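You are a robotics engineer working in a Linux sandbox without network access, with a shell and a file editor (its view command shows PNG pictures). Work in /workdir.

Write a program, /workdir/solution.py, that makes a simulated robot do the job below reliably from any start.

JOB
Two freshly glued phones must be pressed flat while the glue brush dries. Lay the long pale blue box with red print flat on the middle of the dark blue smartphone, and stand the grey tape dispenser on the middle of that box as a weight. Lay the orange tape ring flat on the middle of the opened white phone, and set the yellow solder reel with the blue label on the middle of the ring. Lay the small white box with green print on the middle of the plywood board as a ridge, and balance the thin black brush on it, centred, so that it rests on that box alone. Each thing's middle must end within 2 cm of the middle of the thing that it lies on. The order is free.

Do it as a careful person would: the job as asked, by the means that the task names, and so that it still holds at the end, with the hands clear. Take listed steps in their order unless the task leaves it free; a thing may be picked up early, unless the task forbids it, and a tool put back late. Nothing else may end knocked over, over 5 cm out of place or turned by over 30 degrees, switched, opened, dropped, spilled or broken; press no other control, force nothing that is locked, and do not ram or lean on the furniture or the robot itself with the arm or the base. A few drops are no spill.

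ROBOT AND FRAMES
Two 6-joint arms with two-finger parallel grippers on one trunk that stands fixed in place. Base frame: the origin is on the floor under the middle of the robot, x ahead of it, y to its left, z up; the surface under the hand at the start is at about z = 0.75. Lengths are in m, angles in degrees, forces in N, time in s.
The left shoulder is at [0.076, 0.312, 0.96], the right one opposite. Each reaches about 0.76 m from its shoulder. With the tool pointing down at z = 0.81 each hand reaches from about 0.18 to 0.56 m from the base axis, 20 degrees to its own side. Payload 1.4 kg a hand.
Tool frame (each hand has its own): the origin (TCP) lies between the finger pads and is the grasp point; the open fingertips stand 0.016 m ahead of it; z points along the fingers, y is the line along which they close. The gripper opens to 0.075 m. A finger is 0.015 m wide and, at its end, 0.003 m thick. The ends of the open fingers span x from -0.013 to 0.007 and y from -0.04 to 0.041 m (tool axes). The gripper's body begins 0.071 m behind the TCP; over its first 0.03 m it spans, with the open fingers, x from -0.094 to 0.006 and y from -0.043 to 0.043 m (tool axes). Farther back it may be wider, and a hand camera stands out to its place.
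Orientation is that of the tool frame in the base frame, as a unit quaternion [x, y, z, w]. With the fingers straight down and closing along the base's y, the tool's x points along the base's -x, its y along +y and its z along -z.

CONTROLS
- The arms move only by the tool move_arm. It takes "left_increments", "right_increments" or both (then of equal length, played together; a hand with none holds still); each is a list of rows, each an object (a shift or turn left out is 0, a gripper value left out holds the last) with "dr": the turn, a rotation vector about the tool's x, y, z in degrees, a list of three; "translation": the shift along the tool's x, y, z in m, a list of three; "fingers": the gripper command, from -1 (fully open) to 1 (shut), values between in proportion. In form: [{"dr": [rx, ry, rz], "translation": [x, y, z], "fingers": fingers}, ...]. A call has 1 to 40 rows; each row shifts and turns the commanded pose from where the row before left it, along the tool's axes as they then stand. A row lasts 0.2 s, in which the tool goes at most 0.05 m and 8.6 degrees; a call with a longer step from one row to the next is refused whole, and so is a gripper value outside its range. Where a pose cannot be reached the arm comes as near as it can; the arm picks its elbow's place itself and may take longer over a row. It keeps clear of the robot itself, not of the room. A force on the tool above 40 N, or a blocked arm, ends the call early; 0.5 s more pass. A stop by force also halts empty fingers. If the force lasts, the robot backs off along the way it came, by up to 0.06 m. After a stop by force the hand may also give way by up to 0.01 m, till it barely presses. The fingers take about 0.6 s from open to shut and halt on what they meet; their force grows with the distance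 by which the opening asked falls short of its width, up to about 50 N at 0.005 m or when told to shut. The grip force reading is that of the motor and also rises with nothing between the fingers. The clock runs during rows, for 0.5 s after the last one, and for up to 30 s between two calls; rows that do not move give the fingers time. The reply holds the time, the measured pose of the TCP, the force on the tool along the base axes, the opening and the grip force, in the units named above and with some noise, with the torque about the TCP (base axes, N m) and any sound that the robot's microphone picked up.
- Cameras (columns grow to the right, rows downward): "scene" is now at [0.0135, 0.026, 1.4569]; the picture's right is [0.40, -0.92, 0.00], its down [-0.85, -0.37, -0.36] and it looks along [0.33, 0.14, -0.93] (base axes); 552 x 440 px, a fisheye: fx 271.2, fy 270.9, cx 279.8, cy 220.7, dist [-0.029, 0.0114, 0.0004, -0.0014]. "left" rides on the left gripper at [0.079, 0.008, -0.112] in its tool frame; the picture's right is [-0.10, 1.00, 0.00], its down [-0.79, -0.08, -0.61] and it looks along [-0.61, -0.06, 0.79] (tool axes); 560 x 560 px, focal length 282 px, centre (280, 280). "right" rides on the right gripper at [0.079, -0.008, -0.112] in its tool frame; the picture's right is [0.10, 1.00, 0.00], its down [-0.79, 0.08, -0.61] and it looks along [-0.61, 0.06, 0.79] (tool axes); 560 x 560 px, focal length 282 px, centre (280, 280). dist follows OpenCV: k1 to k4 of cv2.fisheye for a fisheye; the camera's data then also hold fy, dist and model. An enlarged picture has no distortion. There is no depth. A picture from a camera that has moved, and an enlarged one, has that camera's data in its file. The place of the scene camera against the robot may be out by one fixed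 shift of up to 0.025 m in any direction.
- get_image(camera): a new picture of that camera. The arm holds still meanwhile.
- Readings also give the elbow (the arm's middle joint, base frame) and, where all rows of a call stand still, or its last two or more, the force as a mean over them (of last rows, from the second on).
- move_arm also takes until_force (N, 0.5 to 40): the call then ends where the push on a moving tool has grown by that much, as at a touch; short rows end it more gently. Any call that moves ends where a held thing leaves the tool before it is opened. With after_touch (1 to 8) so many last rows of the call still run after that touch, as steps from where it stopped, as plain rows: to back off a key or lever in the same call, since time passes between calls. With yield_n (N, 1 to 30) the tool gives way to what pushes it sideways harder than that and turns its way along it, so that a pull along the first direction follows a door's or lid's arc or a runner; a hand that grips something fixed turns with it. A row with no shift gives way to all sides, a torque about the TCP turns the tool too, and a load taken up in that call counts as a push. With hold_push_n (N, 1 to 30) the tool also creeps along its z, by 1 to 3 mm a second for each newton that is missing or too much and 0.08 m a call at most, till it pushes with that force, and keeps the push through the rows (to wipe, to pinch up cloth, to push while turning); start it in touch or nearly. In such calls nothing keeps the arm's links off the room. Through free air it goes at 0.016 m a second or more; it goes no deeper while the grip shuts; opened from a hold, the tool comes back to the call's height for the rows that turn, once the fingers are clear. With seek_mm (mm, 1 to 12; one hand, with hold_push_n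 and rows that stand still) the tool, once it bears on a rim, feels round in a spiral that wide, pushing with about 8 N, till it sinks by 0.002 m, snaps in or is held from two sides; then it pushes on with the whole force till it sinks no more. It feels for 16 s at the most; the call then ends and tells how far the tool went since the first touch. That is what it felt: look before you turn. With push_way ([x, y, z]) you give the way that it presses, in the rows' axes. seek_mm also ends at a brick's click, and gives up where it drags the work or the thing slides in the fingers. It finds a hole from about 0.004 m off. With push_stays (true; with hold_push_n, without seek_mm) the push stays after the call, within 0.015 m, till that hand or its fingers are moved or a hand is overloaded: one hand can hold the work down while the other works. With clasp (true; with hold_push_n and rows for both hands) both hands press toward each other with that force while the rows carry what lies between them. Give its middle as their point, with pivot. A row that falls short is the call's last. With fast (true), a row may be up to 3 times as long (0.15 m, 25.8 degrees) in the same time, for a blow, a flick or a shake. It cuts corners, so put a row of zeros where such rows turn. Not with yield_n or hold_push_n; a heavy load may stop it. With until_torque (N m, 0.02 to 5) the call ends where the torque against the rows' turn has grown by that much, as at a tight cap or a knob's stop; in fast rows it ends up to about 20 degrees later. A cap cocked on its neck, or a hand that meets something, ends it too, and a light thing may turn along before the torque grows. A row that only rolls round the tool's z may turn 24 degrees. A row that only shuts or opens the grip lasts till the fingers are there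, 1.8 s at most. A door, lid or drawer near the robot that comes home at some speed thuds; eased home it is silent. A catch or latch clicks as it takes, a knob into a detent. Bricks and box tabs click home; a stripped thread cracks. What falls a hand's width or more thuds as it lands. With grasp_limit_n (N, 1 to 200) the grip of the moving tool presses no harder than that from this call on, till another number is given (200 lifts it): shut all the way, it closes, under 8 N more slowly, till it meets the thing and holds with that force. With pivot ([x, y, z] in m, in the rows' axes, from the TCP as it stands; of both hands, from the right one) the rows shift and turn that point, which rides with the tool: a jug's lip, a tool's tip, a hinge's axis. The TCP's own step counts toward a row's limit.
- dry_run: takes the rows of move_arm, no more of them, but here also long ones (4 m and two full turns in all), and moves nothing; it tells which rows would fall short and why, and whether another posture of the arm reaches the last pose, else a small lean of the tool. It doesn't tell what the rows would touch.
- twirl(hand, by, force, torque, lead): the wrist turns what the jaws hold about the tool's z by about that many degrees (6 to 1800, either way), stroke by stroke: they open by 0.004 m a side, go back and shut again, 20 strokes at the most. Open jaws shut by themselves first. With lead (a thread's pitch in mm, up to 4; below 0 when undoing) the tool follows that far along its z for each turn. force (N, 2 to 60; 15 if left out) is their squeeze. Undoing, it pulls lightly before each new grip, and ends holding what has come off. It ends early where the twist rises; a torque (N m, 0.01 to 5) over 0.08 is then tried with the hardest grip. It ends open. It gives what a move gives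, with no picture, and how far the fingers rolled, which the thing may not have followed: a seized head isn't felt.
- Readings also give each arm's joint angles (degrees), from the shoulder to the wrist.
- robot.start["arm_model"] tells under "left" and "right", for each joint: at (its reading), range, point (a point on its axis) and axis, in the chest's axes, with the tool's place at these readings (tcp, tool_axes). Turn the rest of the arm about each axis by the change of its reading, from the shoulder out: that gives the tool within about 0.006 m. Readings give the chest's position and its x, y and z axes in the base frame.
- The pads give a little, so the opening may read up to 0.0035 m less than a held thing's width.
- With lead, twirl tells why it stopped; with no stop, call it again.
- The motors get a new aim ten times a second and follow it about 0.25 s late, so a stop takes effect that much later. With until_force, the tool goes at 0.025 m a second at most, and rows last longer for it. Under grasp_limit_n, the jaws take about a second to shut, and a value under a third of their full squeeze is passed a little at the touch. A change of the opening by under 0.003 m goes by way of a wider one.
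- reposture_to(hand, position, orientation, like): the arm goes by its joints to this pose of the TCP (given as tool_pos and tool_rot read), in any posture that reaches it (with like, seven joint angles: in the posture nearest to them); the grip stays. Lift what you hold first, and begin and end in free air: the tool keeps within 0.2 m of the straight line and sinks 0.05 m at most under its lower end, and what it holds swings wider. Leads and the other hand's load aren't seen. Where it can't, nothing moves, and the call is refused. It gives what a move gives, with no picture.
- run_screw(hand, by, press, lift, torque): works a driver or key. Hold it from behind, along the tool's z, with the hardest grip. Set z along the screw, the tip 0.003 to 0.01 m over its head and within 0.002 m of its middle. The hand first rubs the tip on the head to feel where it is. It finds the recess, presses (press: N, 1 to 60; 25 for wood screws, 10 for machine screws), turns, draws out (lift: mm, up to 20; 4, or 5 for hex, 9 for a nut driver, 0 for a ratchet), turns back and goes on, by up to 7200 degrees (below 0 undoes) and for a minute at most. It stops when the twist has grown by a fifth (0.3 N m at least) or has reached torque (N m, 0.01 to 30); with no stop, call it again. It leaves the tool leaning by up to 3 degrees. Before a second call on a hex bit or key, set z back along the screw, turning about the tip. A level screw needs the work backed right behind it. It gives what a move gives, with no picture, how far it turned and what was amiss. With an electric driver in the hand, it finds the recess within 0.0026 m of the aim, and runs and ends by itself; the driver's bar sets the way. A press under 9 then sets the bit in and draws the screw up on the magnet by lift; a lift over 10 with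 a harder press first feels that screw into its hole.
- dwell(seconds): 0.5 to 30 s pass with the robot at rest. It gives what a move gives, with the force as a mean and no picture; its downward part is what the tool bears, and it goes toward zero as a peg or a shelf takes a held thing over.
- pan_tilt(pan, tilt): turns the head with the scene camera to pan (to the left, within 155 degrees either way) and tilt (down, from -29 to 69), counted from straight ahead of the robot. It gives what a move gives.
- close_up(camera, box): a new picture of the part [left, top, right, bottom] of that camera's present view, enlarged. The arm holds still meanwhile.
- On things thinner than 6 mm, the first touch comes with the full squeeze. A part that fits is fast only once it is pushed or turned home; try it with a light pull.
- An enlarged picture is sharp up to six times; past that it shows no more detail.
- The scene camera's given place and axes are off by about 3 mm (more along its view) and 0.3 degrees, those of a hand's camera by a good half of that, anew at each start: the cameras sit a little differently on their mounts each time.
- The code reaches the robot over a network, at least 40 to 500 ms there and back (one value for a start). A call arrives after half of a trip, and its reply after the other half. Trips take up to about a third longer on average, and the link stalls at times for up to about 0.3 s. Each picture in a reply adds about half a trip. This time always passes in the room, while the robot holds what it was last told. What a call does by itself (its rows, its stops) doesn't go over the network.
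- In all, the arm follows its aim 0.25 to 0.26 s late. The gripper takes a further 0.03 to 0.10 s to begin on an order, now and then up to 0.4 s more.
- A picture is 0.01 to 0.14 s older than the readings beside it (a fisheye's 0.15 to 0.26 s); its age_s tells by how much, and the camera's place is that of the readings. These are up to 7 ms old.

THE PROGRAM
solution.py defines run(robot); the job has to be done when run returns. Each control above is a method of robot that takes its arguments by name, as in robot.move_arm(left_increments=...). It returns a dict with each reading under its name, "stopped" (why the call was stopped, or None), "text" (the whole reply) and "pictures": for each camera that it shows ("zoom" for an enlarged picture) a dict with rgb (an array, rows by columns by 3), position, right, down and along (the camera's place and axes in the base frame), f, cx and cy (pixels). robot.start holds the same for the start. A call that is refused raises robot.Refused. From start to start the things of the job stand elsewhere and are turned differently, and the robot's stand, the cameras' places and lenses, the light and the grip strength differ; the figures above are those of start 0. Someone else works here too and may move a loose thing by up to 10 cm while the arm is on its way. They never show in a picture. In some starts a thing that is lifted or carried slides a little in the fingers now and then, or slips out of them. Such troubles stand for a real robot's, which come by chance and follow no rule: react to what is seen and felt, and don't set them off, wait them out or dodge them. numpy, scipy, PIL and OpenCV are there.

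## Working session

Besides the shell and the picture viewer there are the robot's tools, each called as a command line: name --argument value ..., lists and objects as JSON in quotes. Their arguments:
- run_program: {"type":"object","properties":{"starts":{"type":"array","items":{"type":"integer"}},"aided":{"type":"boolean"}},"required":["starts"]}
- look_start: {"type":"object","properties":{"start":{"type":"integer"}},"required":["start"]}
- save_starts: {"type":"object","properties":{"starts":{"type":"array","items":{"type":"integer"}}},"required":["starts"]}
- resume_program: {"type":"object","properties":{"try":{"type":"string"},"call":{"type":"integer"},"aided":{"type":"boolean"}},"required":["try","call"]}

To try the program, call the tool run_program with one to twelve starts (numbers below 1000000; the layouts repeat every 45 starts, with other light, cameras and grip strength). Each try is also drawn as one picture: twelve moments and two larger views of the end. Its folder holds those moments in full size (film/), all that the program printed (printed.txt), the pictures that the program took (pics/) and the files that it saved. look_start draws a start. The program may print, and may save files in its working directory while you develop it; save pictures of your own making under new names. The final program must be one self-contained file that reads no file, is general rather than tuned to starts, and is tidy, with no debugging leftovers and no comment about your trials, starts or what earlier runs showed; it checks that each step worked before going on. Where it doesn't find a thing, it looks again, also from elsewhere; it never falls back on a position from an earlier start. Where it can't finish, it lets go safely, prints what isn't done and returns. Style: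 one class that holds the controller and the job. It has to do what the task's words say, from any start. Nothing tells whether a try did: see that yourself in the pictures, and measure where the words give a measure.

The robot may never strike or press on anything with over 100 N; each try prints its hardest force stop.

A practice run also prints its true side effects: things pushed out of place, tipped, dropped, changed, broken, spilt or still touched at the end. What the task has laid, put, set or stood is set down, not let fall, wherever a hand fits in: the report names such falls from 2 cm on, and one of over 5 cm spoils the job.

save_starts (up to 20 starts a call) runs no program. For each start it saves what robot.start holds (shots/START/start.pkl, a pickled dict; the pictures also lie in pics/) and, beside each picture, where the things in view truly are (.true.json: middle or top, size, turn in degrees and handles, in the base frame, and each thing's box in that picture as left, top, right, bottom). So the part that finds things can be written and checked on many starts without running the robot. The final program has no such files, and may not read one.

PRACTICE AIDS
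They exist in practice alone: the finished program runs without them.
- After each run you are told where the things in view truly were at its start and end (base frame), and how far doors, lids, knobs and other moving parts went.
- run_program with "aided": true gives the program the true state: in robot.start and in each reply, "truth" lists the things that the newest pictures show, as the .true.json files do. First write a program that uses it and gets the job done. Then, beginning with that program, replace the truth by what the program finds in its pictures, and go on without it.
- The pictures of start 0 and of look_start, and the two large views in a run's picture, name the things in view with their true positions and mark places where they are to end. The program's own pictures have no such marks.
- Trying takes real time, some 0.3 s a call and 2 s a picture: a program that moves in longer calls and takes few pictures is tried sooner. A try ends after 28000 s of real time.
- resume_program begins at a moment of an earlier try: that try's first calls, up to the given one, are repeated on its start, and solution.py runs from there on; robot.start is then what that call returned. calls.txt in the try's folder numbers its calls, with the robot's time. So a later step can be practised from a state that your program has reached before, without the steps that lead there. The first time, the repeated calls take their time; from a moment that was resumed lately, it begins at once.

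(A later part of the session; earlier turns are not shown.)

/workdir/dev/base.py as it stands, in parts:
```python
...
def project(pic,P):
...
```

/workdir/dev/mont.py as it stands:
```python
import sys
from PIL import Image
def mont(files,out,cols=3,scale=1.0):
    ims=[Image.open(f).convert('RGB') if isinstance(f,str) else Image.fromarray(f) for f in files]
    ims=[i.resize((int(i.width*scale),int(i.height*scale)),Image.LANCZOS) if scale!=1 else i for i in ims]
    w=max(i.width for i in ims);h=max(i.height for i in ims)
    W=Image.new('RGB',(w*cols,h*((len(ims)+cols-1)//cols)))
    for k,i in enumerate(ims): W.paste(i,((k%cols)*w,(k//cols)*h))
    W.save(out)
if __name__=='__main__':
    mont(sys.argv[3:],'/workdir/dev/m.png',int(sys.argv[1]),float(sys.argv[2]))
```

run_program --starts '[0,8,13,4]' --aided true

```text
start 0: the program ran to its end; ended at 53 s after 40 calls; force stops 0; side effects: none; picture: runs/007_start0/film.png
truly, at the start (base frame, m): blue cable box middle [0.483, 0.219, 0.762], turned 90.0 degrees; blue smartphone middle [0.56, 0.117, 0.754], turned 180.0 degrees; tape dispenser middle [0.426, 0.404, 0.786], turned -180.0 degrees; heat tape roll middle [0.765, 0.092, 0.756], turned 174.0 degrees; opened white phone middle [0.58, -0.1, 0.753], turned 90.0 degrees; small white cable box middle [0.497, -0.13, 0.765], turned 90.0 degrees; plywood work board middle [0.393, 0.001, 0.754], turned 93.0 degrees; black board brush middle [0.437, -0.365, 0.758], turned 180.0 degrees; red screwdriver middle [0.4, 0.511, 0.756], turned 90.0 degrees; phone battery middle [0.58, -0.128, 0.754], turned 91.0 degrees; tweezers leg middle [0.323, -0.45, 0.754], turned to -0.0 degrees (shut 0.0, open 5.0); steel tweezers middle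 [0.317, -0.44, 0.754], turned 90.0 degrees; pale phone mid-frame middle [0.42, -0.45, 0.753], turned 90.0 degrees
truly, at the end (base frame, m): blue cable box middle [0.483, 0.219, 0.762], turned 90.0 degrees; blue smartphone middle [0.56, 0.117, 0.754], turned 180.0 degrees; tape dispenser middle [0.426, 0.404, 0.786], turned -180.0 degrees; heat tape roll middle [0.765, 0.092, 0.756], turned 174.0 degrees; opened white phone middle [0.58, -0.1, 0.753], turned 90.0 degrees; solder reel middle [0.63, -0.231, 0.763], turned 90.0 degrees; small white cable box middle [0.497, -0.13, 0.765], turned 90.0 degrees; plywood work board middle [0.393, 0.001, 0.754], turned 93.0 degrees; black board brush middle [0.437, -0.365, 0.758], turned 180.0 degrees; phone battery middle [0.58, -0.128, 0.754], turned 91.0 degrees; new usb socket middle [0.733, -0.252, 0.755], turned 50.0 degrees; new usb socket middle [0.738, -0.273, 0.755], turned 110.0 degrees; steel parts dish middle [0.742, -0.262, 0.757], turned 90.0 degrees; iron stand middle [0.783, -0.103, 0.792], turned 90.0 degrees; pale phone mid-frame middle [0.42, -0.45, 0.753], turned 90.0 degrees; tip sponge middle [0.839, -0.103, 0.76]
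truly, parts that move: tweezers leg turns from 0 (shut) to 5 (open) degrees: -0 at the start, -0 to -0 on the way, -0 at the end; phone power key slides from 0 (shut) to 1 (open) mm: -0 at the start, -0 to -0 on the way, -0 at the end; phone quieter key slides from 0 (shut) to 1 (open) mm: -0 at the start, -0 to -0 on the way, -0 at the end; phone louder key slides from 0 (shut) to 1 (open) mm: -0 at the start, -0 to -0 on the way, -0 at the end; near board screw turns from 0 (shut) to 360 (open) degrees: 0 at the start, 0 to 0 on the way, 0 at the end
left [0.402 0.404 0.924] [-0.0025 -0.0001  0.0012] [0.5 0.4 0.3] None [16. 20. 93. 57. -3. 16.] [-16.6, 19.7, 0.0, 93.0, 58.2, 86.7, -16.6]
left [0.412 0.404 0.865] [0.0029 0.0002 0.0044] [ 0.2 -0.9 -0.2] None [16. 25. 99. 46. -3. 16.] [-16.0, 24.9, 0.0, 98.7, 45.9, 86.7, -15.6]
left [0.391 0.465 0.907] [-0.0007 -0.0018 -0.0037] [-0.   0.9 -0.4] None [ 33.  24.  93.  66. -30.  94.] [-32.8, 23.4, 0.0, 93.7, 64.5, 61.0, -92.9]
left [0.483 0.255 0.897] [0.0001 0.0006 0.0052] [-0.2 -0.8  0.6] None [ -6.  35.  76.  67. -15.  84.] [5.6, 34.8, 0.0, 75.4, 68.0, 74.3, -84.7]
left [0.512 0.134 0.863] [-0.0021  0.0014 -0.0017] [0.1 0.4 0. ] None [-20.  37.  84.  35.  -0.   0.] [20.0, 36.7, 0.0, 84.0, 34.6, 89.9, -0.1]
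left [0.675 0.119 0.833] [ 0.0012 -0.004   0.0008] [-0.2  0.1 -0.1] None [-16.  70.  35.  35.   0.  -0.] [16.8, 71.7, 0.0, 31.3, 37.1, 90.4, 0.3]
left [0.4 0.1 1. ] [ 0.0044 -0.0002 -0.003 ] [ 0.1 -0.1 -0.8] None [-51.   1. 124.   8.  42.  58.] [50.5, 1.4, 0.0, 124.0, 6.9, 131.8, -57.9]
left [0.35 0.   1.  ] [-0.003   0.0027  0.0032] [0.1 0.5 0.7] None [-33.  -5. 141. -34. -36.   7.] [33.0, -6.8, 0.0, 141.2, -31.4, 53.7, -8.5]
right [ 0.416 -0.365  0.876] [-0.0021  0.001   0.0052] [-0.8 -0.3 -0. ] None [-10.  23.  99.  47.   2. -10.] [-10.2, 22.5, 0.0, 99.3, 48.2, 87.4, -10.1]
right [ 0.428 -0.365  0.807] [0.0032 0.0009 0.0018] [ 0.1 -0.6 -0.4] None [-10.  32. 103.  35.   2.  -9.] [-9.4, 32.0, 0.0, 102.9, 34.6, 88.3, -9.6]
right [ 0.497 -0.151  0.883] [ 0.001  -0.0018 -0.0028] [0.1 0.5 0.7] None [ 21.  46.  61.  69.   9. -69.] [20.4, 46.5, 0.0, 60.8, 69.2, 81.2, -68.6]
right [ 0.378 -0.013  0.872] [-0.0002  0.0006 -0.0055] [-1.   1.  -0.5] None [42. 38. 77. 54.  0. -0.] [41.9, 39.3, 0.0, 76.6, 55.0, 88.9, -0.7]
right [ 0.524 -0.122  0.857] [-0.0002  0.0025  0.0064] [ 0.1 -1.  -0.2] None [21. 37. 87. 27. -0.  0.] [21.4, 35.6, 0.0, 87.3, 26.2, 90.3, 0.2]
right [ 0.58  -0.237  0.85 ] [-0.0032 -0.0014  0.0029] [ 0.3 -0.7  0.2] None [ 7. 43. 77. 29. -0. -0.] [6.8, 41.7, 0.0, 79.4, 28.2, 90.2, 0.1]

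start 8: the program ran to its end; ended at 46 s after 40 calls; force stops 0; side effects: none; picture: runs/007_start8/film.png
truly, at the start (base frame, m): blue cable box middle [0.445, 0.163, 0.762], turned 90.0 degrees; blue smartphone middle [0.61, 0.067, 0.754], turned 180.0 degrees; tape dispenser middle [0.568, 0.36, 0.791], turned -180.0 degrees; heat tape roll middle [0.715, 0.072, 0.756], turned 156.0 degrees; opened white phone middle [0.63, -0.15, 0.753], turned 90.0 degrees; solder reel middle [0.68, -0.281, 0.763], turned 90.0 degrees; small white cable box middle [0.457, -0.269, 0.765], turned 90.0 degrees; plywood work board middle [0.408, -0.064, 0.754], turned -83.0 degrees; black board brush middle [0.542, -0.4, 0.758], turned 180.0 degrees; red screwdriver middle [0.45, 0.461, 0.756], turned 90.0 degrees; dark phone mid-frame middle [0.74, 0.195, 0.753], turned 82.0 degrees; phone battery middle [0.63, -0.178, 0.754], turned 91.0 degrees; steel tweezers middle [0.367, -0.49, 0.754], turned 90.0 degrees; tweezers leg middle [0.373, -0.5, 0.754], turned to -0.0 degrees (shut 0.0, open 5.0)
truly, at the end (base frame, m): blue cable box middle [0.445, 0.163, 0.762], turned 90.0 degrees; blue smartphone middle [0.61, 0.067, 0.754], turned 180.0 degrees; tape dispenser middle [0.568, 0.36, 0.791], turned -180.0 degrees; heat tape roll middle [0.715, 0.072, 0.756], turned 156.0 degrees; opened white phone middle [0.63, -0.15, 0.753], turned 90.0 degrees; solder reel middle [0.68, -0.281, 0.763], turned 90.0 degrees; small white cable box middle [0.457, -0.269, 0.765], turned 90.0 degrees; plywood work board middle [0.408, -0.064, 0.754], turned -83.0 degrees; black board brush middle [0.542, -0.4, 0.758], turned 180.0 degrees; phone battery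 middle [0.63, -0.178, 0.754], turned 91.0 degrees; new usb socket middle [0.783, -0.302, 0.755], turned 50.0 degrees; new usb socket middle [0.788, -0.323, 0.755], turned 110.0 degrees; steel parts dish middle [0.792, -0.312, 0.757], turned 90.0 degrees; iron stand middle [0.833, -0.153, 0.792], turned 90.0 degrees; pale phone mid-frame middle [0.47, -0.5, 0.753], turned 90.0 degrees; tip sponge middle [0.889, -0.153, 0.76]
truly, parts that move: tweezers leg turns from 0 (shut) to 5 (open) degrees: -0 at the start, -0 to -0 on the way, -0 at the end; phone power key slides from 0 (shut) to 1 (open) mm: -0 at the start, -0 to -0 on the way, -0 at the end; phone quieter key slides from 0 (shut) to 1 (open) mm: -0 at the start, -0 to -0 on the way, -0 at the end; phone louder key slides from 0 (shut) to 1 (open) mm: -0 at the start, -0 to -0 on the way, -0 at the end
left [0.534 0.359 0.929] [ 0.0015 -0.003   0.0079] [ 0.  -1.6  0.2] None [ 7. 54. 37. 80. -1.  7.] [-6.6, 52.0, 0.0, 38.3, 78.2, 88.6, -6.6]
left [0.554 0.36  0.87 ] [-0.0047 -0.0013 -0.0016] [ 0.5  1.2 -0. ] None [ 7. 60. 39. 71. -1.  7.] [-6.7, 59.9, 0.0, 39.2, 72.1, 88.6, -6.7]
left [0.533 0.421 0.912] [ 0.0019  0.0001 -0.0014] [-0.9  0.7  0.1] None [ 20.  49.  51.  74. -29.  78.] [-19.2, 48.2, 0.0, 52.1, 72.7, 61.4, -77.3]
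left [0.445 0.199 0.897] [-0.003   0.0003 -0.0034] [ 1.4 -0.7  0.1] None [-15.  28.  87.  61. -15.  75.] [14.2, 28.9, 0.0, 86.6, 61.9, 74.5, -75.7]
left [0.563 0.087 0.863] [0.0027 0.0016 0.0113] [-0.3 -1.4  0.1] None [-23.  54.  54.  47.   0.  -0.] [22.8, 52.3, 0.0, 54.4, 46.9, 90.3, -0.1]
left [0.654 0.093 0.833] [-0.0027 -0.0016 -0.0011] [0.1 0.5 0.1] None [-19.  64.  46.  30.   0.   0.] [19.4, 64.2, 0.0, 46.4, 29.9, 90.1, 0.1]
left [0.4 0.1 1. ] [ 0.0027  0.     -0.0074] [ 0.9  0.5 -0.3] None [-51.   1. 124.   8.  42.  58.] [50.8, 2.0, 0.0, 123.8, 7.9, 132.0, -57.4]
left [0.35 0.   1.  ] [-0.0015 -0.0007  0.0063] [ 0.  -0.4  1.6] None [-33.  -5. 141. -34. -36.   7.] [33.4, -6.3, 0.0, 141.0, -32.9, 54.0, -8.7]
right [ 0.521 -0.4    0.876] [0.0008 0.0023 0.0051] [-0.7 -0.6 -0.3] None [-12.  50.  56.  64.   2. -12.] [-11.8, 49.1, 0.0, 56.2, 64.4, 87.2, -11.9]
right [ 0.533 -0.4    0.807] [ 0.0021 -0.0008  0.0027] [ 0.2 -0.6  0.1] None [-12.  56.  60.  54.   2. -11.] [-11.6, 55.8, 0.0, 60.3, 53.5, 88.1, -11.3]
right [ 0.457 -0.29   0.883] [-0.0004 -0.0005 -0.0084] [-1.1  0.2  0.8] None [  4.  30.  88.  62.  10. -86.] [3.5, 31.6, 0.0, 87.1, 61.9, 80.1, -85.9]
right [ 0.391 -0.076  0.872] [-0.0042 -0.0015  0.0053] [-0.4 -0.7 -0.8] None [34. 32. 88. 51.  0. -0.] [34.2, 29.8, 0.0, 89.5, 50.1, 89.7, -0.8]
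right [ 0.572 -0.165  0.857] [-0.0005  0.0008  0.0039] [ 0.4  0.1 -0.2] None [15. 44. 74. 32. -0.  0.] [15.1, 43.7, 0.0, 73.8, 32.6, 90.7, 0.1]
right [ 0.63  -0.283  0.85 ] [ 0.0012  0.0007 -0.0005] [ 0.  -0.9  0.1] None [ 2. 56. 55. 40. -0.  0.] [1.8, 55.0, 0.0, 56.4, 37.8, 90.0, 0.1]

start 13: the program ran to its end; ended at 60 s after 40 calls; force stops 0; side effects: none; picture: runs/007_start13/film.png
truly, at the start (base frame, m): blue cable box middle [0.276, 0.129, 0.762], turned 90.0 degrees; blue smartphone middle [0.51, 0.067, 0.754], turned 180.0 degrees; tape dispenser middle [0.416, 0.292, 0.787], turned 180.0 degrees; heat tape roll middle [0.61, -0.023, 0.756], turned -47.0 degrees; opened white phone middle [0.53, -0.15, 0.753], turned 90.0 degrees; solder reel middle [0.58, -0.281, 0.763], turned 90.0 degrees; small white cable box middle [0.447, -0.275, 0.765], turned 90.0 degrees; plywood work board middle [0.316, -0.068, 0.754], turned -28.0 degrees; black board brush middle [0.482, -0.387, 0.758], turned 180.0 degrees; phone battery middle [0.53, -0.178, 0.754], turned 91.0 degrees; tweezers leg middle [0.273, -0.5, 0.754], turned to -0.0 degrees (shut 0.0, open 5.0); steel tweezers middle [0.267, -0.49, 0.754], turned 90.0 degrees; pale phone mid-frame middle [0.37, -0.5, 0.753], turned 90.0 degrees; red screwdriver middle [0.35, 0.461, 0.756], turned 90.0 degrees
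truly, at the end (base frame, m): blue cable box middle [0.276, 0.129, 0.762], turned 90.0 degrees; blue smartphone middle [0.51, 0.067, 0.754], turned 180.0 degrees; tape dispenser middle [0.416, 0.292, 0.787], turned 180.0 degrees; heat tape roll middle [0.61, -0.023, 0.756], turned -47.0 degrees; opened white phone middle [0.53, -0.15, 0.753], turned 90.0 degrees; solder reel middle [0.58, -0.281, 0.763], turned 90.0 degrees; small white cable box middle [0.447, -0.275, 0.765], turned 90.0 degrees; plywood work board middle [0.316, -0.068, 0.754], turned -28.0 degrees; black board brush middle [0.482, -0.387, 0.758], turned 180.0 degrees; phone battery middle [0.53, -0.178, 0.754], turned 91.0 degrees; new usb socket middle [0.683, -0.302, 0.755], turned 50.0 degrees; new usb socket middle [0.688, -0.323, 0.755], turned 110.0 degrees; steel parts dish middle [0.692, -0.312, 0.757], turned 90.0 degrees; far board screw middle [0.504, -0.092, 0.756], turned to 0.0 degrees (shut 0.0, open 360.0); iron stand middle [0.733, -0.153, 0.792], turned 90.0 degrees; pale phone mid-frame middle [0.37, -0.5, 0.753], turned 90.0 degrees
truly, parts that move: tweezers leg turns from 0 (shut) to 5 (open) degrees: -0 at the start, -0 to -0 on the way, -0 at the end; phone power key slides from 0 (shut) to 1 (open) mm: -0 at the start, -0 to -0 on the way, -0 at the end; phone quieter key slides from 0 (shut) to 1 (open) mm: -0 at the start, -0 to -0 on the way, -0 at the end; phone louder key slides from 0 (shut) to 1 (open) mm: -0 at the start, -0 to -0 on the way, -0 at the end; far board screw turns from 0 (shut) to 360 (open) degrees: 0 at the start, 0 to 0 on the way, 0 at the end
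left [0.392 0.292 0.925] [-0.0027 -0.0025  0.0038] [ 0.5 -0.1  0.1] None [ -1.  14. 100.  56.   0.  -1.] [1.5, 13.6, 0.0, 100.1, 56.2, 89.8, 1.5]
left [0.402 0.292 0.866] [ 0.0045 -0.0016  0.0056] [ 0.3 -0.7 -0.1] None [ -1.  20. 106.  43.   0.  -1.] [1.3, 20.1, 0.0, 105.1, 44.2, 89.8, 1.4]
left [0.381 0.353 0.908] [-0.0057  0.0003 -0.0071] [ 0.5  1.  -0.4] None [ 17.   9. 112.  52. -29.  75.] [-17.0, 9.0, 0.0, 113.2, 51.3, 61.7, -75.0]
left [0.276 0.165 0.897] [0.0014 0.0008 0.0024] [-0.5 -0.5  0.6] None [-32.  -3. 126.  49. -13.  57.] [31.5, -4.0, 0.0, 125.9, 49.4, 77.1, -58.1]
left [0.465 0.09  0.863] [-0.0034  0.0026  0.0012] [0.2 0.3 0.2] None [-27.  31.  92.  31.   0.  -0.] [27.2, 30.6, 0.0, 93.2, 31.5, 89.7, -0.3]
left [0.555 0.01  0.833] [0.0023 0.0024 0.0028] [-0.5  0.4 -0.4] None [-30.  48.  76.  15.  -0.  -0.] [30.2, 48.6, 0.0, 75.0, 16.8, 90.3, 0.3]
left [0.4 0.1 1. ] [ 0.0051 -0.0037 -0.008 ] [ 0.3 -0.1 -0.1] None [-51.   1. 124.   8.  42.  58.] [50.8, 2.5, 0.0, 124.0, 6.0, 131.9, -58.2]
left [0.35 0.   1.  ] [-0.0018  0.0023  0.0061] [-0.5 -0.1  0.9] None [-33.  -5. 141. -34. -36.   7.] [33.0, -6.9, 0.0, 141.2, -32.0, 54.1, -8.3]
right [ 0.461 -0.387  0.876] [-0.0011  0.0032  0.0035] [-0.7 -0.2 -0.4] None [-12.  34.  83.  53.   2. -12.] [-11.7, 33.2, 0.0, 83.6, 53.4, 87.3, -11.9]
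right [ 0.473 -0.387  0.807] [ 0.0031 -0.002   0.003 ] [ 0.4 -0.3  0.1] None [-11.  42.  87.  42.   2. -11.] [-11.6, 41.7, 0.0, 86.1, 42.1, 88.3, -11.3]
right [ 0.447 -0.296  0.883] [-0.0039 -0.0012 -0.0134] [-1.5  0.3  1. ] None [  3.  28.  91.  61.  10. -87.] [2.6, 29.4, 0.0, 91.7, 60.1, 80.1, -86.7]
right [ 0.301 -0.082  0.872] [-0.0005 -0.001   0.0058] [ 0.1 -0.7 -1.1] None [ 42.  16. 110.  44.  -0.  -0.] [42.3, 14.9, 0.0, 110.4, 44.0, 90.2, -0.9]
right [ 0.473 -0.168  0.857] [-0.0052 -0.0003  0.001 ] [ 0.4 -0.1 -0.2] None [ 18.  24. 107.  19.  -0.   0.] [18.1, 22.7, 0.0, 108.4, 18.8, 90.6, 0.1]
right [ 0.53  -0.283  0.85 ] [ 0.0064 -0.0025  0.0026] [-0.2 -0.9  0.2] None [ 2. 32. 97. 22.  0. -0.] [1.7, 32.2, 0.0, 95.6, 21.4, 89.6, -0.1]

start 4: the program ran to its end; ended at 56 s after 40 calls; force stops 0; side effects: none; picture: runs/007_start4/film.png
truly, at the start (base frame, m): blue cable box middle [0.42, 0.248, 0.762], turned 90.0 degrees; blue smartphone middle [0.51, 0.168, 0.754], turned -180.0 degrees; tape dispenser middle [0.374, 0.38, 0.786], turned -180.0 degrees; heat tape roll middle [0.615, 0.14, 0.756], turned -126.0 degrees; opened white phone middle [0.53, -0.05, 0.753], turned 90.0 degrees; solder reel middle [0.58, -0.181, 0.763], turned 90.0 degrees; small white cable box middle [0.453, -0.186, 0.765], turned 90.0 degrees; plywood work board middle [0.311, 0.053, 0.754], turned -12.0 degrees; black board brush middle [0.376, -0.298, 0.758], turned -180.0 degrees; phone battery middle [0.53, -0.078, 0.754], turned 92.0 degrees; red screwdriver middle [0.35, 0.561, 0.756], turned 90.0 degrees; dark phone mid-frame middle [0.64, 0.295, 0.753], turned 82.0 degrees; red glue box middle [0.625, 0.51, 0.81], turned 95.0 degrees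; steel tweezers middle [0.267, -0.39, 0.754], turned 90.0 degrees; tweezers leg middle [0.273, -0.4, 0.754], turned to -0.0 degrees (shut 0.0, open 5.0); small green sensor board middle [0.72, 0.21, 0.75], turned 90.0 degrees
truly, at the end (base frame, m): blue cable box middle [0.42, 0.248, 0.762], turned 90.0 degrees; blue smartphone middle [0.51, 0.168, 0.754], turned -180.0 degrees; tape dispenser middle [0.374, 0.38, 0.786], turned -180.0 degrees; heat tape roll middle [0.615, 0.14, 0.756], turned -126.0 degrees; opened white phone middle [0.53, -0.05, 0.753], turned 90.0 degrees; solder reel middle [0.58, -0.181, 0.763], turned 90.0 degrees; small white cable box middle [0.453, -0.186, 0.765], turned 90.0 degrees; plywood work board middle [0.311, 0.053, 0.754], turned -12.0 degrees; black board brush middle [0.376, -0.298, 0.758], turned -180.0 degrees; phone battery middle [0.53, -0.078, 0.754], turned 92.0 degrees; new usb socket middle [0.683, -0.202, 0.755], turned 50.0 degrees; steel parts dish middle [0.692, -0.212, 0.757], turned 90.0 degrees; far board screw middle [0.504, 0.008, 0.756], turned to 0.0 degrees (shut 0.0, open 360.0); near board screw middle [0.556, 0.008, 0.756], turned to 0.0 degrees (shut 0.0, open 360.0); iron stand middle [0.733, -0.053, 0.792], turned 90.0 degrees; red screwdriver middle [0.35, 0.561, 0.756], turned 90.0 degrees
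truly, parts that move: tweezers leg turns from 0 (shut) to 5 (open) degrees: -0 at the start, -0 to -0 on the way, -0 at the end; phone power key slides from 0 (shut) to 1 (open) mm: -0 at the start, -0 to -0 on the way, -0 at the end; phone quieter key slides from 0 (shut) to 1 (open) mm: -0 at the start, -0 to -0 on the way, -0 at the end; phone louder key slides from 0 (shut) to 1 (open) mm: -0 at the start, -0 to -0 on the way, -0 at the end; far board screw turns from 0 (shut) to 360 (open) degrees: 0 at the start, 0 to 0 on the way, 0 at the end; near board screw turns from 0 (shut) to 360 (open) degrees: 0 at the start, 0 to 0 on the way, 0 at the end
left [0.35  0.38  0.924] [0.0003 0.0002 0.0028] [ 0.  -0.1  0.1] None [ 15.   8. 108.  54.  -3.  15.] [-14.8, 7.6, 0.0, 107.8, 54.8, 87.4, -14.6]
left [0.36  0.38  0.865] [0.0023 0.0014 0.002 ] [ 0.  -0.7  0.1] None [ 14.  14. 115.  41.  -2.  14.] [-14.5, 13.7, 0.0, 114.8, 41.1, 87.3, -14.4]
left [0.339 0.441 0.907] [-0.0036 -0.0025 -0.0044] [ 0.1  0.8 -0.5] None [ 35.  12. 108.  63. -30.  96.] [-34.5, 11.4, 0.0, 109.7, 61.5, 60.9, -94.7]
left [0.42  0.284 0.897] [0.0003 0.0008 0.0031] [-0.1 -0.8  0.4] None [ -2.  21.  97.  61. -15.  87.] [1.9, 20.9, 0.0, 96.8, 61.7, 74.2, -88.4]
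left [0.461 0.182 0.863] [0.0008 0.0013 0.001 ] [-0.1  0.2  0. ] None [-16.  24. 104.  27.   0.  -0.] [16.1, 23.7, 0.0, 103.7, 27.7, 89.9, -0.3]
left [0.553 0.158 0.833] [-0.0028  0.0006 -0.0011] [-0.1  0.5 -0.1] None [-16.  36.  98.   6.   0.  -0.] [16.2, 35.8, 0.0, 98.8, 5.8, 90.2, 0.1]
left [0.4 0.1 1. ] [ 0.0036 -0.0038 -0.0065] [ 0.1  0.1 -0.1] None [-51.   1. 124.   8.  42.  58.] [51.1, 2.4, 0.0, 123.9, 6.5, 132.4, -58.0]
left [0.35 0.   1.  ] [-0.0002  0.0017  0.007 ] [-0.2 -0.3  1. ] None [-33.  -5. 141. -34. -36.   7.] [32.8, -6.5, 0.0, 140.8, -32.2, 53.6, -8.3]
right [ 0.355 -0.298  0.876] [ 0.0017 -0.0022  0.0025] [-0.1 -0.2  0.2] None [  0.  10. 117.  43.  -0.   0.] [-0.1, 9.8, 0.0, 116.7, 43.4, 89.9, 0.0]
right [ 0.367 -0.298  0.807] [ 0.0027 -0.0017  0.0014] [ 0.  -0.6  0.1] None [  0.  20. 122.  28.  -0.   0.] [0.0, 20.0, 0.0, 121.7, 27.7, 90.1, 0.2]
right [ 0.453 -0.207  0.883] [-0.0022 -0.0005 -0.0044] [-0.3  0.6  0.6] None [ 15.  32.  85.  61.  10. -74.] [15.5, 31.8, 0.0, 85.8, 60.1, 80.9, -73.7]
right [0.299 0.036 0.872] [-0.002   0.0006  0.0012] [-0.5 -0.6 -0.4] None [55. 34. 83. 52. -0.  0.] [54.7, 33.6, 0.0, 84.4, 51.4, 89.5, -0.3]
right [ 0.477 -0.078  0.857] [ 0.0004 -0.0023  0.0032] [ 0.5  0.3 -0.4] None [28. 31. 95. 23.  0. -0.] [27.9, 31.3, 0.0, 94.5, 24.5, 90.5, -0.5]
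right [ 0.531 -0.192  0.85 ] [-0.0017  0.001  -0.0023] [-0.   0.2  0.1] None [13. 34. 92. 23. -0.  0.] [13.1, 34.4, 0.0, 92.8, 23.0, 90.1, 0.2]
```

```bash
cd /workdir; ls runs/007_start8/pics/*.png | xargs -n1 basename | tr '\n' ' '; python3 dev/mont.py 4 0.8 $(ls runs/007_start8/pics/0[1-4]*.png | tail -n +2 | head -12)
```

```text
000_left.png 000_right.png 000_scene.png 004_scene.png 005_zoom.png 006_zoom.png 007_zoom.png 008_zoom.png 009_zoom.png 010_zoom.png 012_left.png 015_left.png 017_left.png 020_left.png 022_left.png 024_left.png 027_zoom.png 029_zoom.png 034_right.png 037_right.png 039_right.png 042_right.png 044_right.png 046_right.png 
```

View /workdir/dev/m.png

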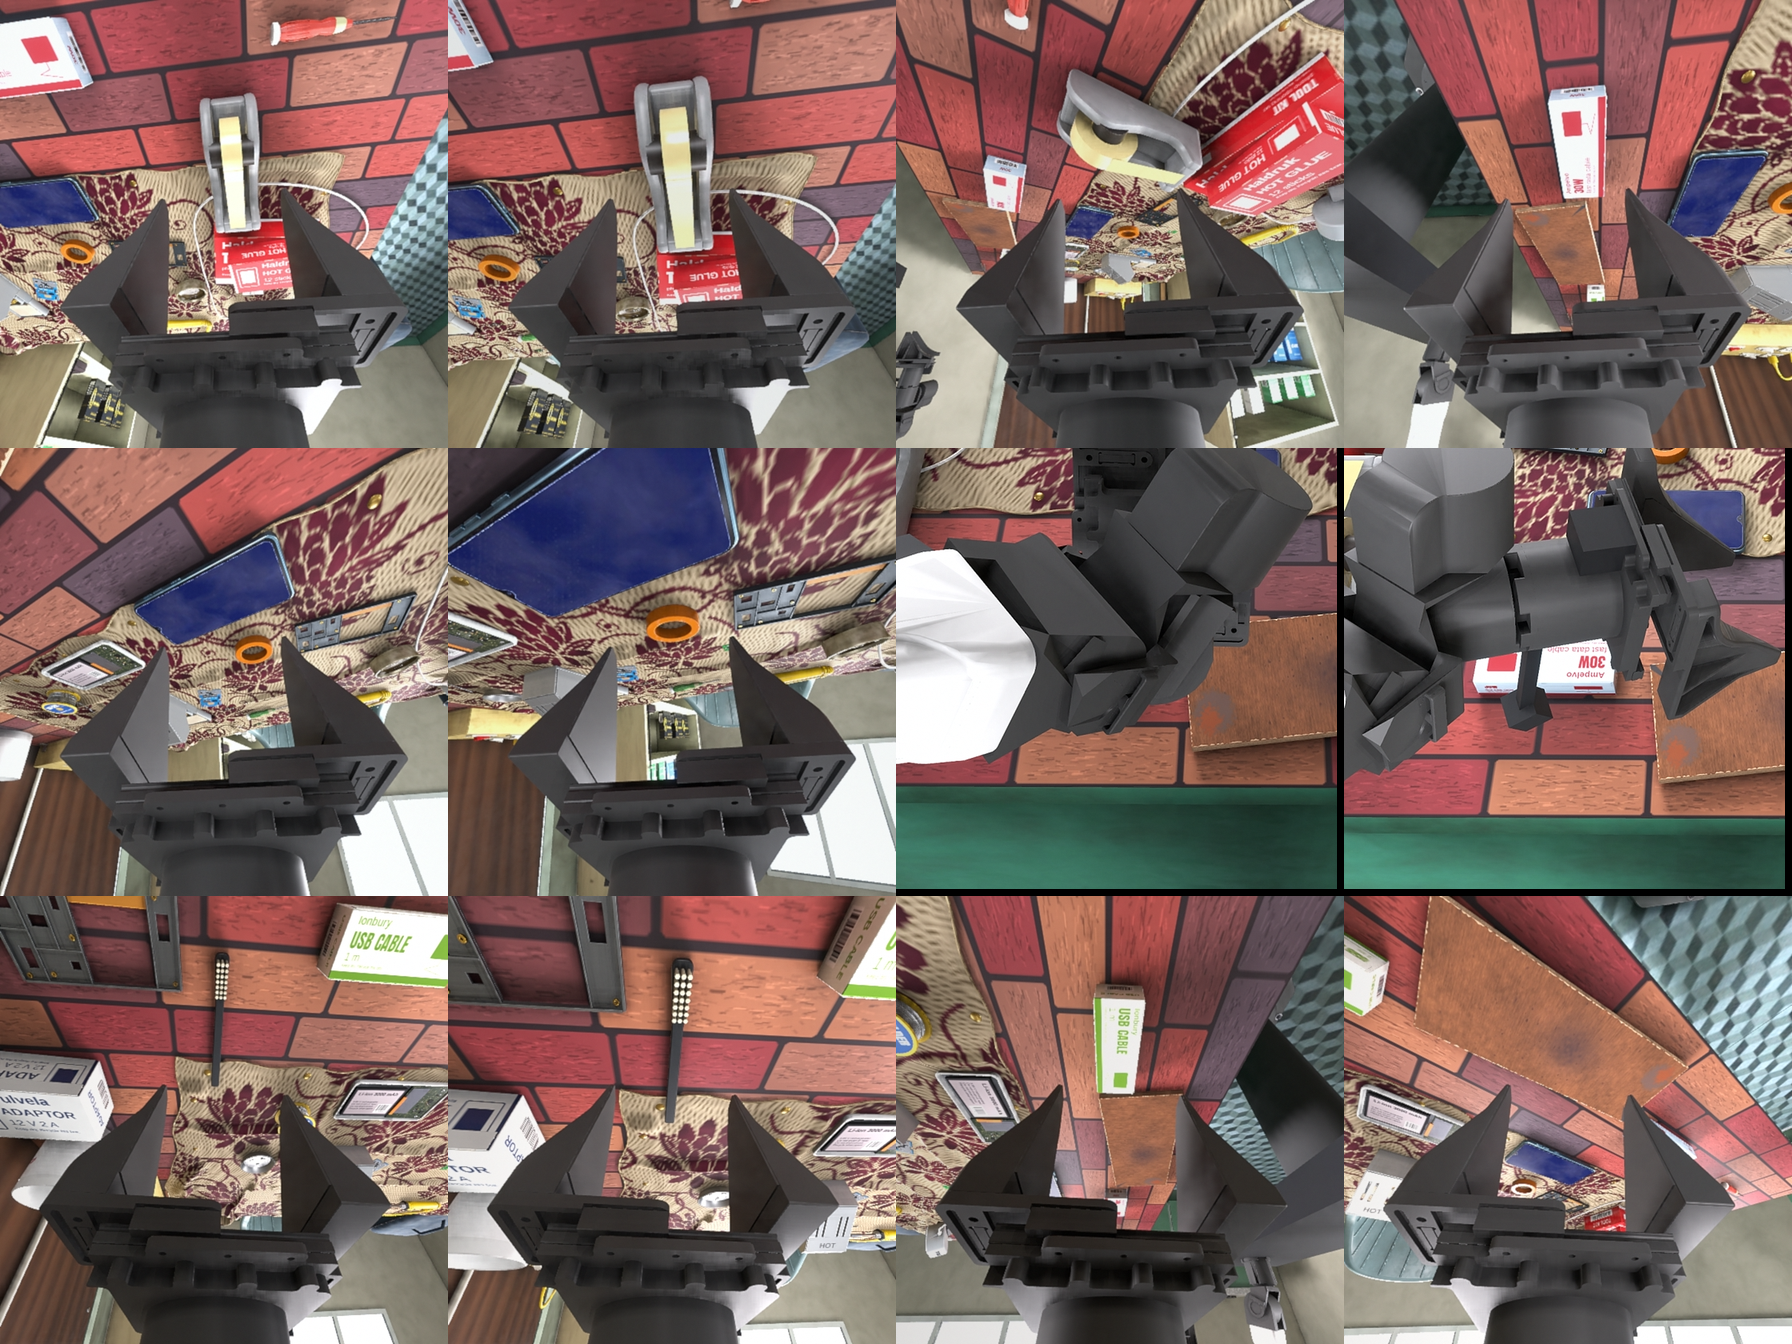

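```bash
cd /workdir; cat > dev/reg.py <<'E'
import sys; sys.path.insert(0,'/workdir/dev')
from base import *
import pickle,time
np.set_printoptions(precision=3,suppress=True,linewidth=170)
X0,X1,Y0,Y1=0.12,0.92,-0.6,0.62
def axes(p): return np.array([p['right'],p['down'],p['along']])
def Kmat(p): return np.array([[p['f'],0,p['cx']-.5],[0,p['f'],p['cy']-.5],[0,0,1]])
def ortho(p,z,res=0.001,x1=X1,y1=Y1,shape=None):
    shape=shape or (round((Y1-Y0)/res),round((X1-X0)/res))
    G=np.array([[0,-res,x1],[-res,0,y1],[0,0,z]])-np.outer(p['position'],[0,0,1])
    H=Kmat(p)@axes(p)@G
    im=cv2.warpPerspective(p['rgb'],H,shape,flags=cv2.INTER_LINEAR|cv2.WARP_INVERSE_MAP)
    m=cv2.warpPerspective(p.get('mask',np.ones(p['rgb'].shape[:2],np.uint8)),H,shape,flags=cv2.INTER_NEAREST|cv2.WARP_INVERSE_MAP)
    u,v=np.meshgrid(np.arange(shape[0]),np.arange(shape[1])); m[(H[2,0]*u+H[2,1]*v+H[2,2])<=0]=0
    return im,cv2.erode(m,np.ones((3,3)))>0
def mosaic(tiles,z,res=0.001):
    M=None
    for t in tiles:
        im,m=ortho(t,z,res)
        if M is None: M=im*0; V=m&False
        M[m]=im[m]; V|=m
    return M,V
if __name__=='__main__':
    from mont import mont
    ims=[]
    for s in (0,8,13,4):
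        log=pickle.load(open(f'runs/007_start{s}/log.pkl','rb'))
        tiles=[r['pictures']['zoom'] for t,r in log if t=='tile']
        print([round(t['f']) for t in tiles])
        ims.append(mosaic(tiles,0.75)[0])
    mont(ims,'dev/m.png',2,0.8)
E
python3 dev/reg.py
```

```text
[861, 976, 804, 1094, 1211, 1028]
[863, 976, 804, 1094, 1210, 1020]
[861, 976, 802, 1095, 1211, 1029]
[863, 969, 804, 1094, 1211, 1028]
```

View /workdir/dev/m.png

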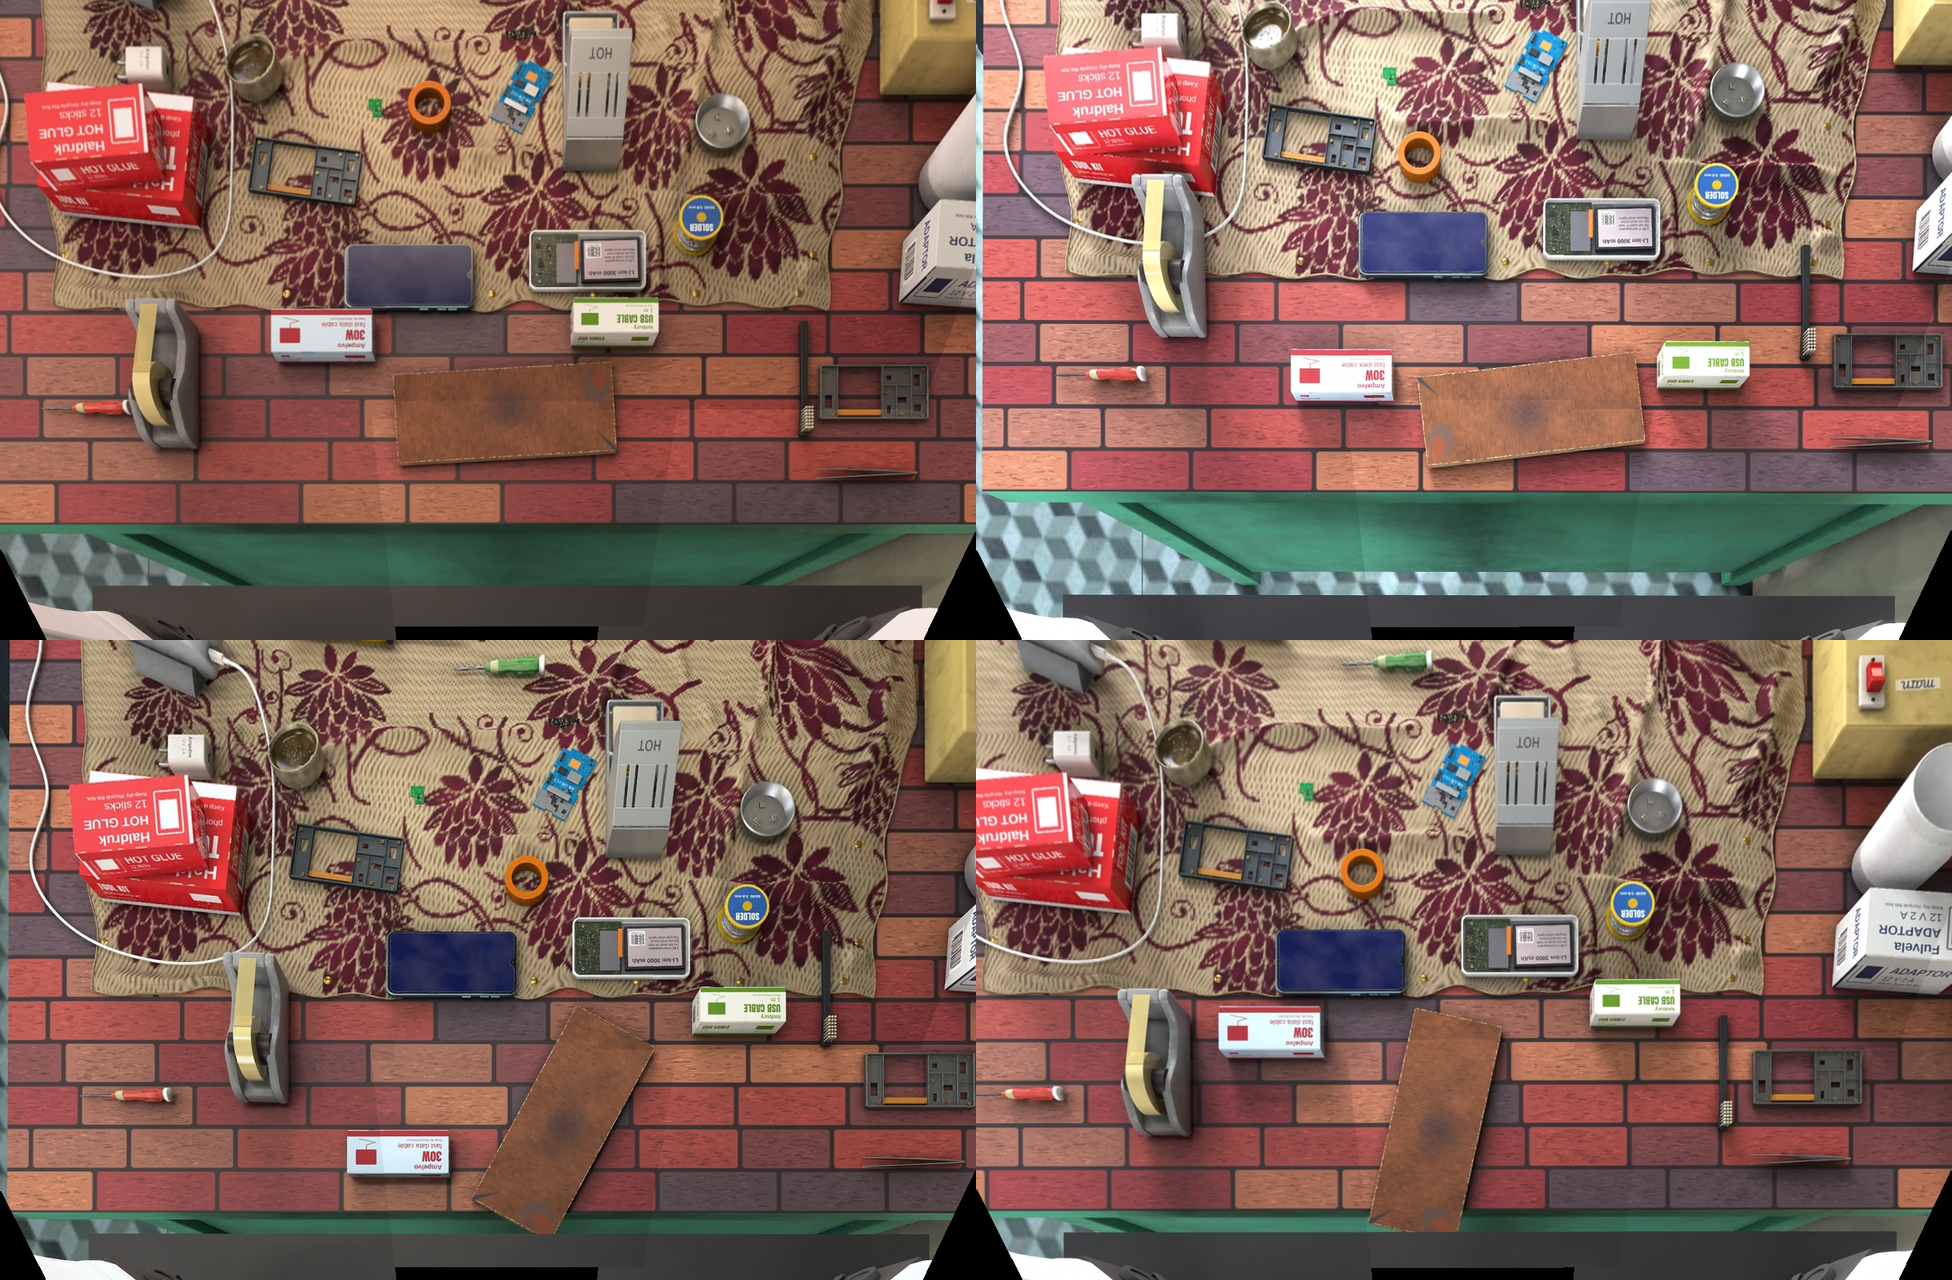

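```bash
cd /workdir; cat > dev/reg2.py <<'E'
from reg import *
from scipy.optimize import least_squares
def detail(im,res):
    g=np.log(im.astype(np.float32)+12)
    return cv2.GaussianBlur(g,(0,0),0.8)-cv2.GaussianBlur(g,(0,0),0.008/res)
def moved(p,x,pivot):
    R=Rot.from_rotvec(x[:3]).as_matrix(); q=dict(p)
    q['position']=pivot+R@(p['position']-pivot)+x[3:]
    for k in('right','down','along'): q[k]=R@p[k]
    return q
def lift(p,uv,z):
    d=np.c_[(uv[:,0]-p['cx'])/p['f'],(uv[:,1]-p['cy'])/p['f'],np.ones(len(uv))]@axes(p)
    return p['position']+d*((z-p['position'][2])/d[:,2])[:,None]
MASK=np.ones((560,560),np.uint8)
cv2.fillPoly(MASK,[np.array([[0,560],[0,470],[50,380],[195,240],[365,235],[510,370],[560,470],[560,560]])],0)
rng=np.random.default_rng(0)
def register(pic,maps,tcp,Z=0.75,verbose=False):
    pic=dict(pic,mask=MASK); x=np.zeros(6)
    for res,half,rad,tol,steep in((0.002,12,26,4.,0.42),(0.001,16,14,2.,0.35),(0.001,16,4,1.2,0.3)):
        cur=moved(pic,x,tcp); im,m=ortho(cur,Z,res); im=detail(im,res); D,V=maps[res]
        g=np.mgrid[10:400:22,10:560:22][::-1].reshape(2,-1).T.astype(float)
        P=lift(cur,g,Z); d=P-cur['position']
        ok=(((np.c_[(g-280)/cur['f'],np.ones(len(g))]@axes(cur))[:,2]<0)&(-d[:,2]/np.linalg.norm(d,axis=1)>steep))
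        ij=np.c_[(X1-P[ok,0])/res,(Y1-P[ok,1])/res]; ij=np.unique((ij/(half*0.7)).round(),axis=0)*half*0.7
        A=[];B=[]
        for i,j in ij.astype(int):
            w=half+rad
            if i<w or j<w or i>=D.shape[0]-w or j>=D.shape[1]-w: continue
            if not m[i-half:i+half+1,j-half:j+half+1].all(): continue
            c=cv2.matchTemplate(D[i-w:i+w+1,j-w:j+w+1],im[i-half:i+half+1,j-half:j+half+1],cv2.TM_CCOEFF_NORMED)
            _,pk,_,(b,a)=cv2.minMaxLoc(c)
            if pk<0.5 or a in(0,2*rad) or b in(0,2*rad): continue
            da=(c[a-1,b]-c[a+1,b])/(2*(c[a-1,b]-2*pk+c[a+1,b])-1e-9); db=(c[a,b-1]-c[a,b+1])/(2*(c[a,b-1]-2*pk+c[a,b+1])-1e-9)
            A.append([X1-i*res,Y1-j*res,Z]); B.append([X1-(i+a+da-rad)*res,Y1-(j+b+db-rad)*res,Z])
        if len(A)<6: return None
        uv=project(cur,A); B=np.array(B)
        ok,rv,tv,inl=cv2.solvePnPRansac(B,uv-.5,Kmat(pic),None,iterationsCount=300,reprojectionError=tol*1.5,flags=cv2.SOLVEPNP_AP3P)
        if not ok: return None
        inl=inl[:,0]
        f=lambda x:np.r_[((lift(moved(pic,x,tcp),uv[inl],Z)-B[inl])[:,:2]/(0.0005*tol)).ravel(),x[:3]/0.1,x[3:]/0.02]
        x=least_squares(f,x,loss='soft_l1',x_scale=[.1]*3+[.02]*3).x
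        e=np.linalg.norm((lift(moved(pic,x,tcp),uv,Z)-B)[:,:2],axis=1)
        if verbose: print('   ',len(ij),len(A),len(inl),(e<0.002).sum(),np.median(e)*1000,np.degrees(x[:3]),x[3:]*1000)
    return x,(e<0.002).sum(),len(A),np.median(e)
if __name__=='__main__':
  for s in (0,8,13,4):
    log=pickle.load(open(f'runs/007_start{s}/log.pkl','rb'))
    tiles=[r['pictures']['zoom'] for t,r in log if t=='tile']
    maps={}
    M,V=mosaic(tiles,0.75,0.001); maps[0.001]=(detail(M,0.001),V)
    M,V=mosaic(tiles,0.75,0.002); maps[0.002]=(detail(M,0.002),V)
    print('start',s)
    for t,r in log:
        if 'left_tool_pos' in r: st=r
        if t=='hand':
            h=list(r['pictures'])[0]; t0=time.time()
            o=register(r['pictures'][h],maps,np.array(st[h+'_tool_pos']))
            R=Rot.from_quat(st[h+'_tool_rot']).as_matrix()
            print(h,st[h+'_tool_pos'],None if o is None else (np.degrees(o[0][:3]).round(1),np.degrees(R.T@o[0][:3]).round(1),(o[0][3:]*1000).round(1),int(o[1]),o[2],round(o[3]*1000,2)),round(time.time()-t0,2))
E
cd /workdir; PYTHONPATH=dev python3 dev/reg2.py | sed 's/array//g;s/np.float64//g'
```

```text
Traceback (most recent call last):
  File "/workdir/dev/reg2.py", line 1, in <module>
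    from reg import *
  File "/workdir/dev/reg.py", line 2, in <module>
    from base import *
  File "/workdir/dev/base.py", line 1, in <module>
    import numpy as np, cv2
ModuleNotFoundError: No module named 'cv2'
```

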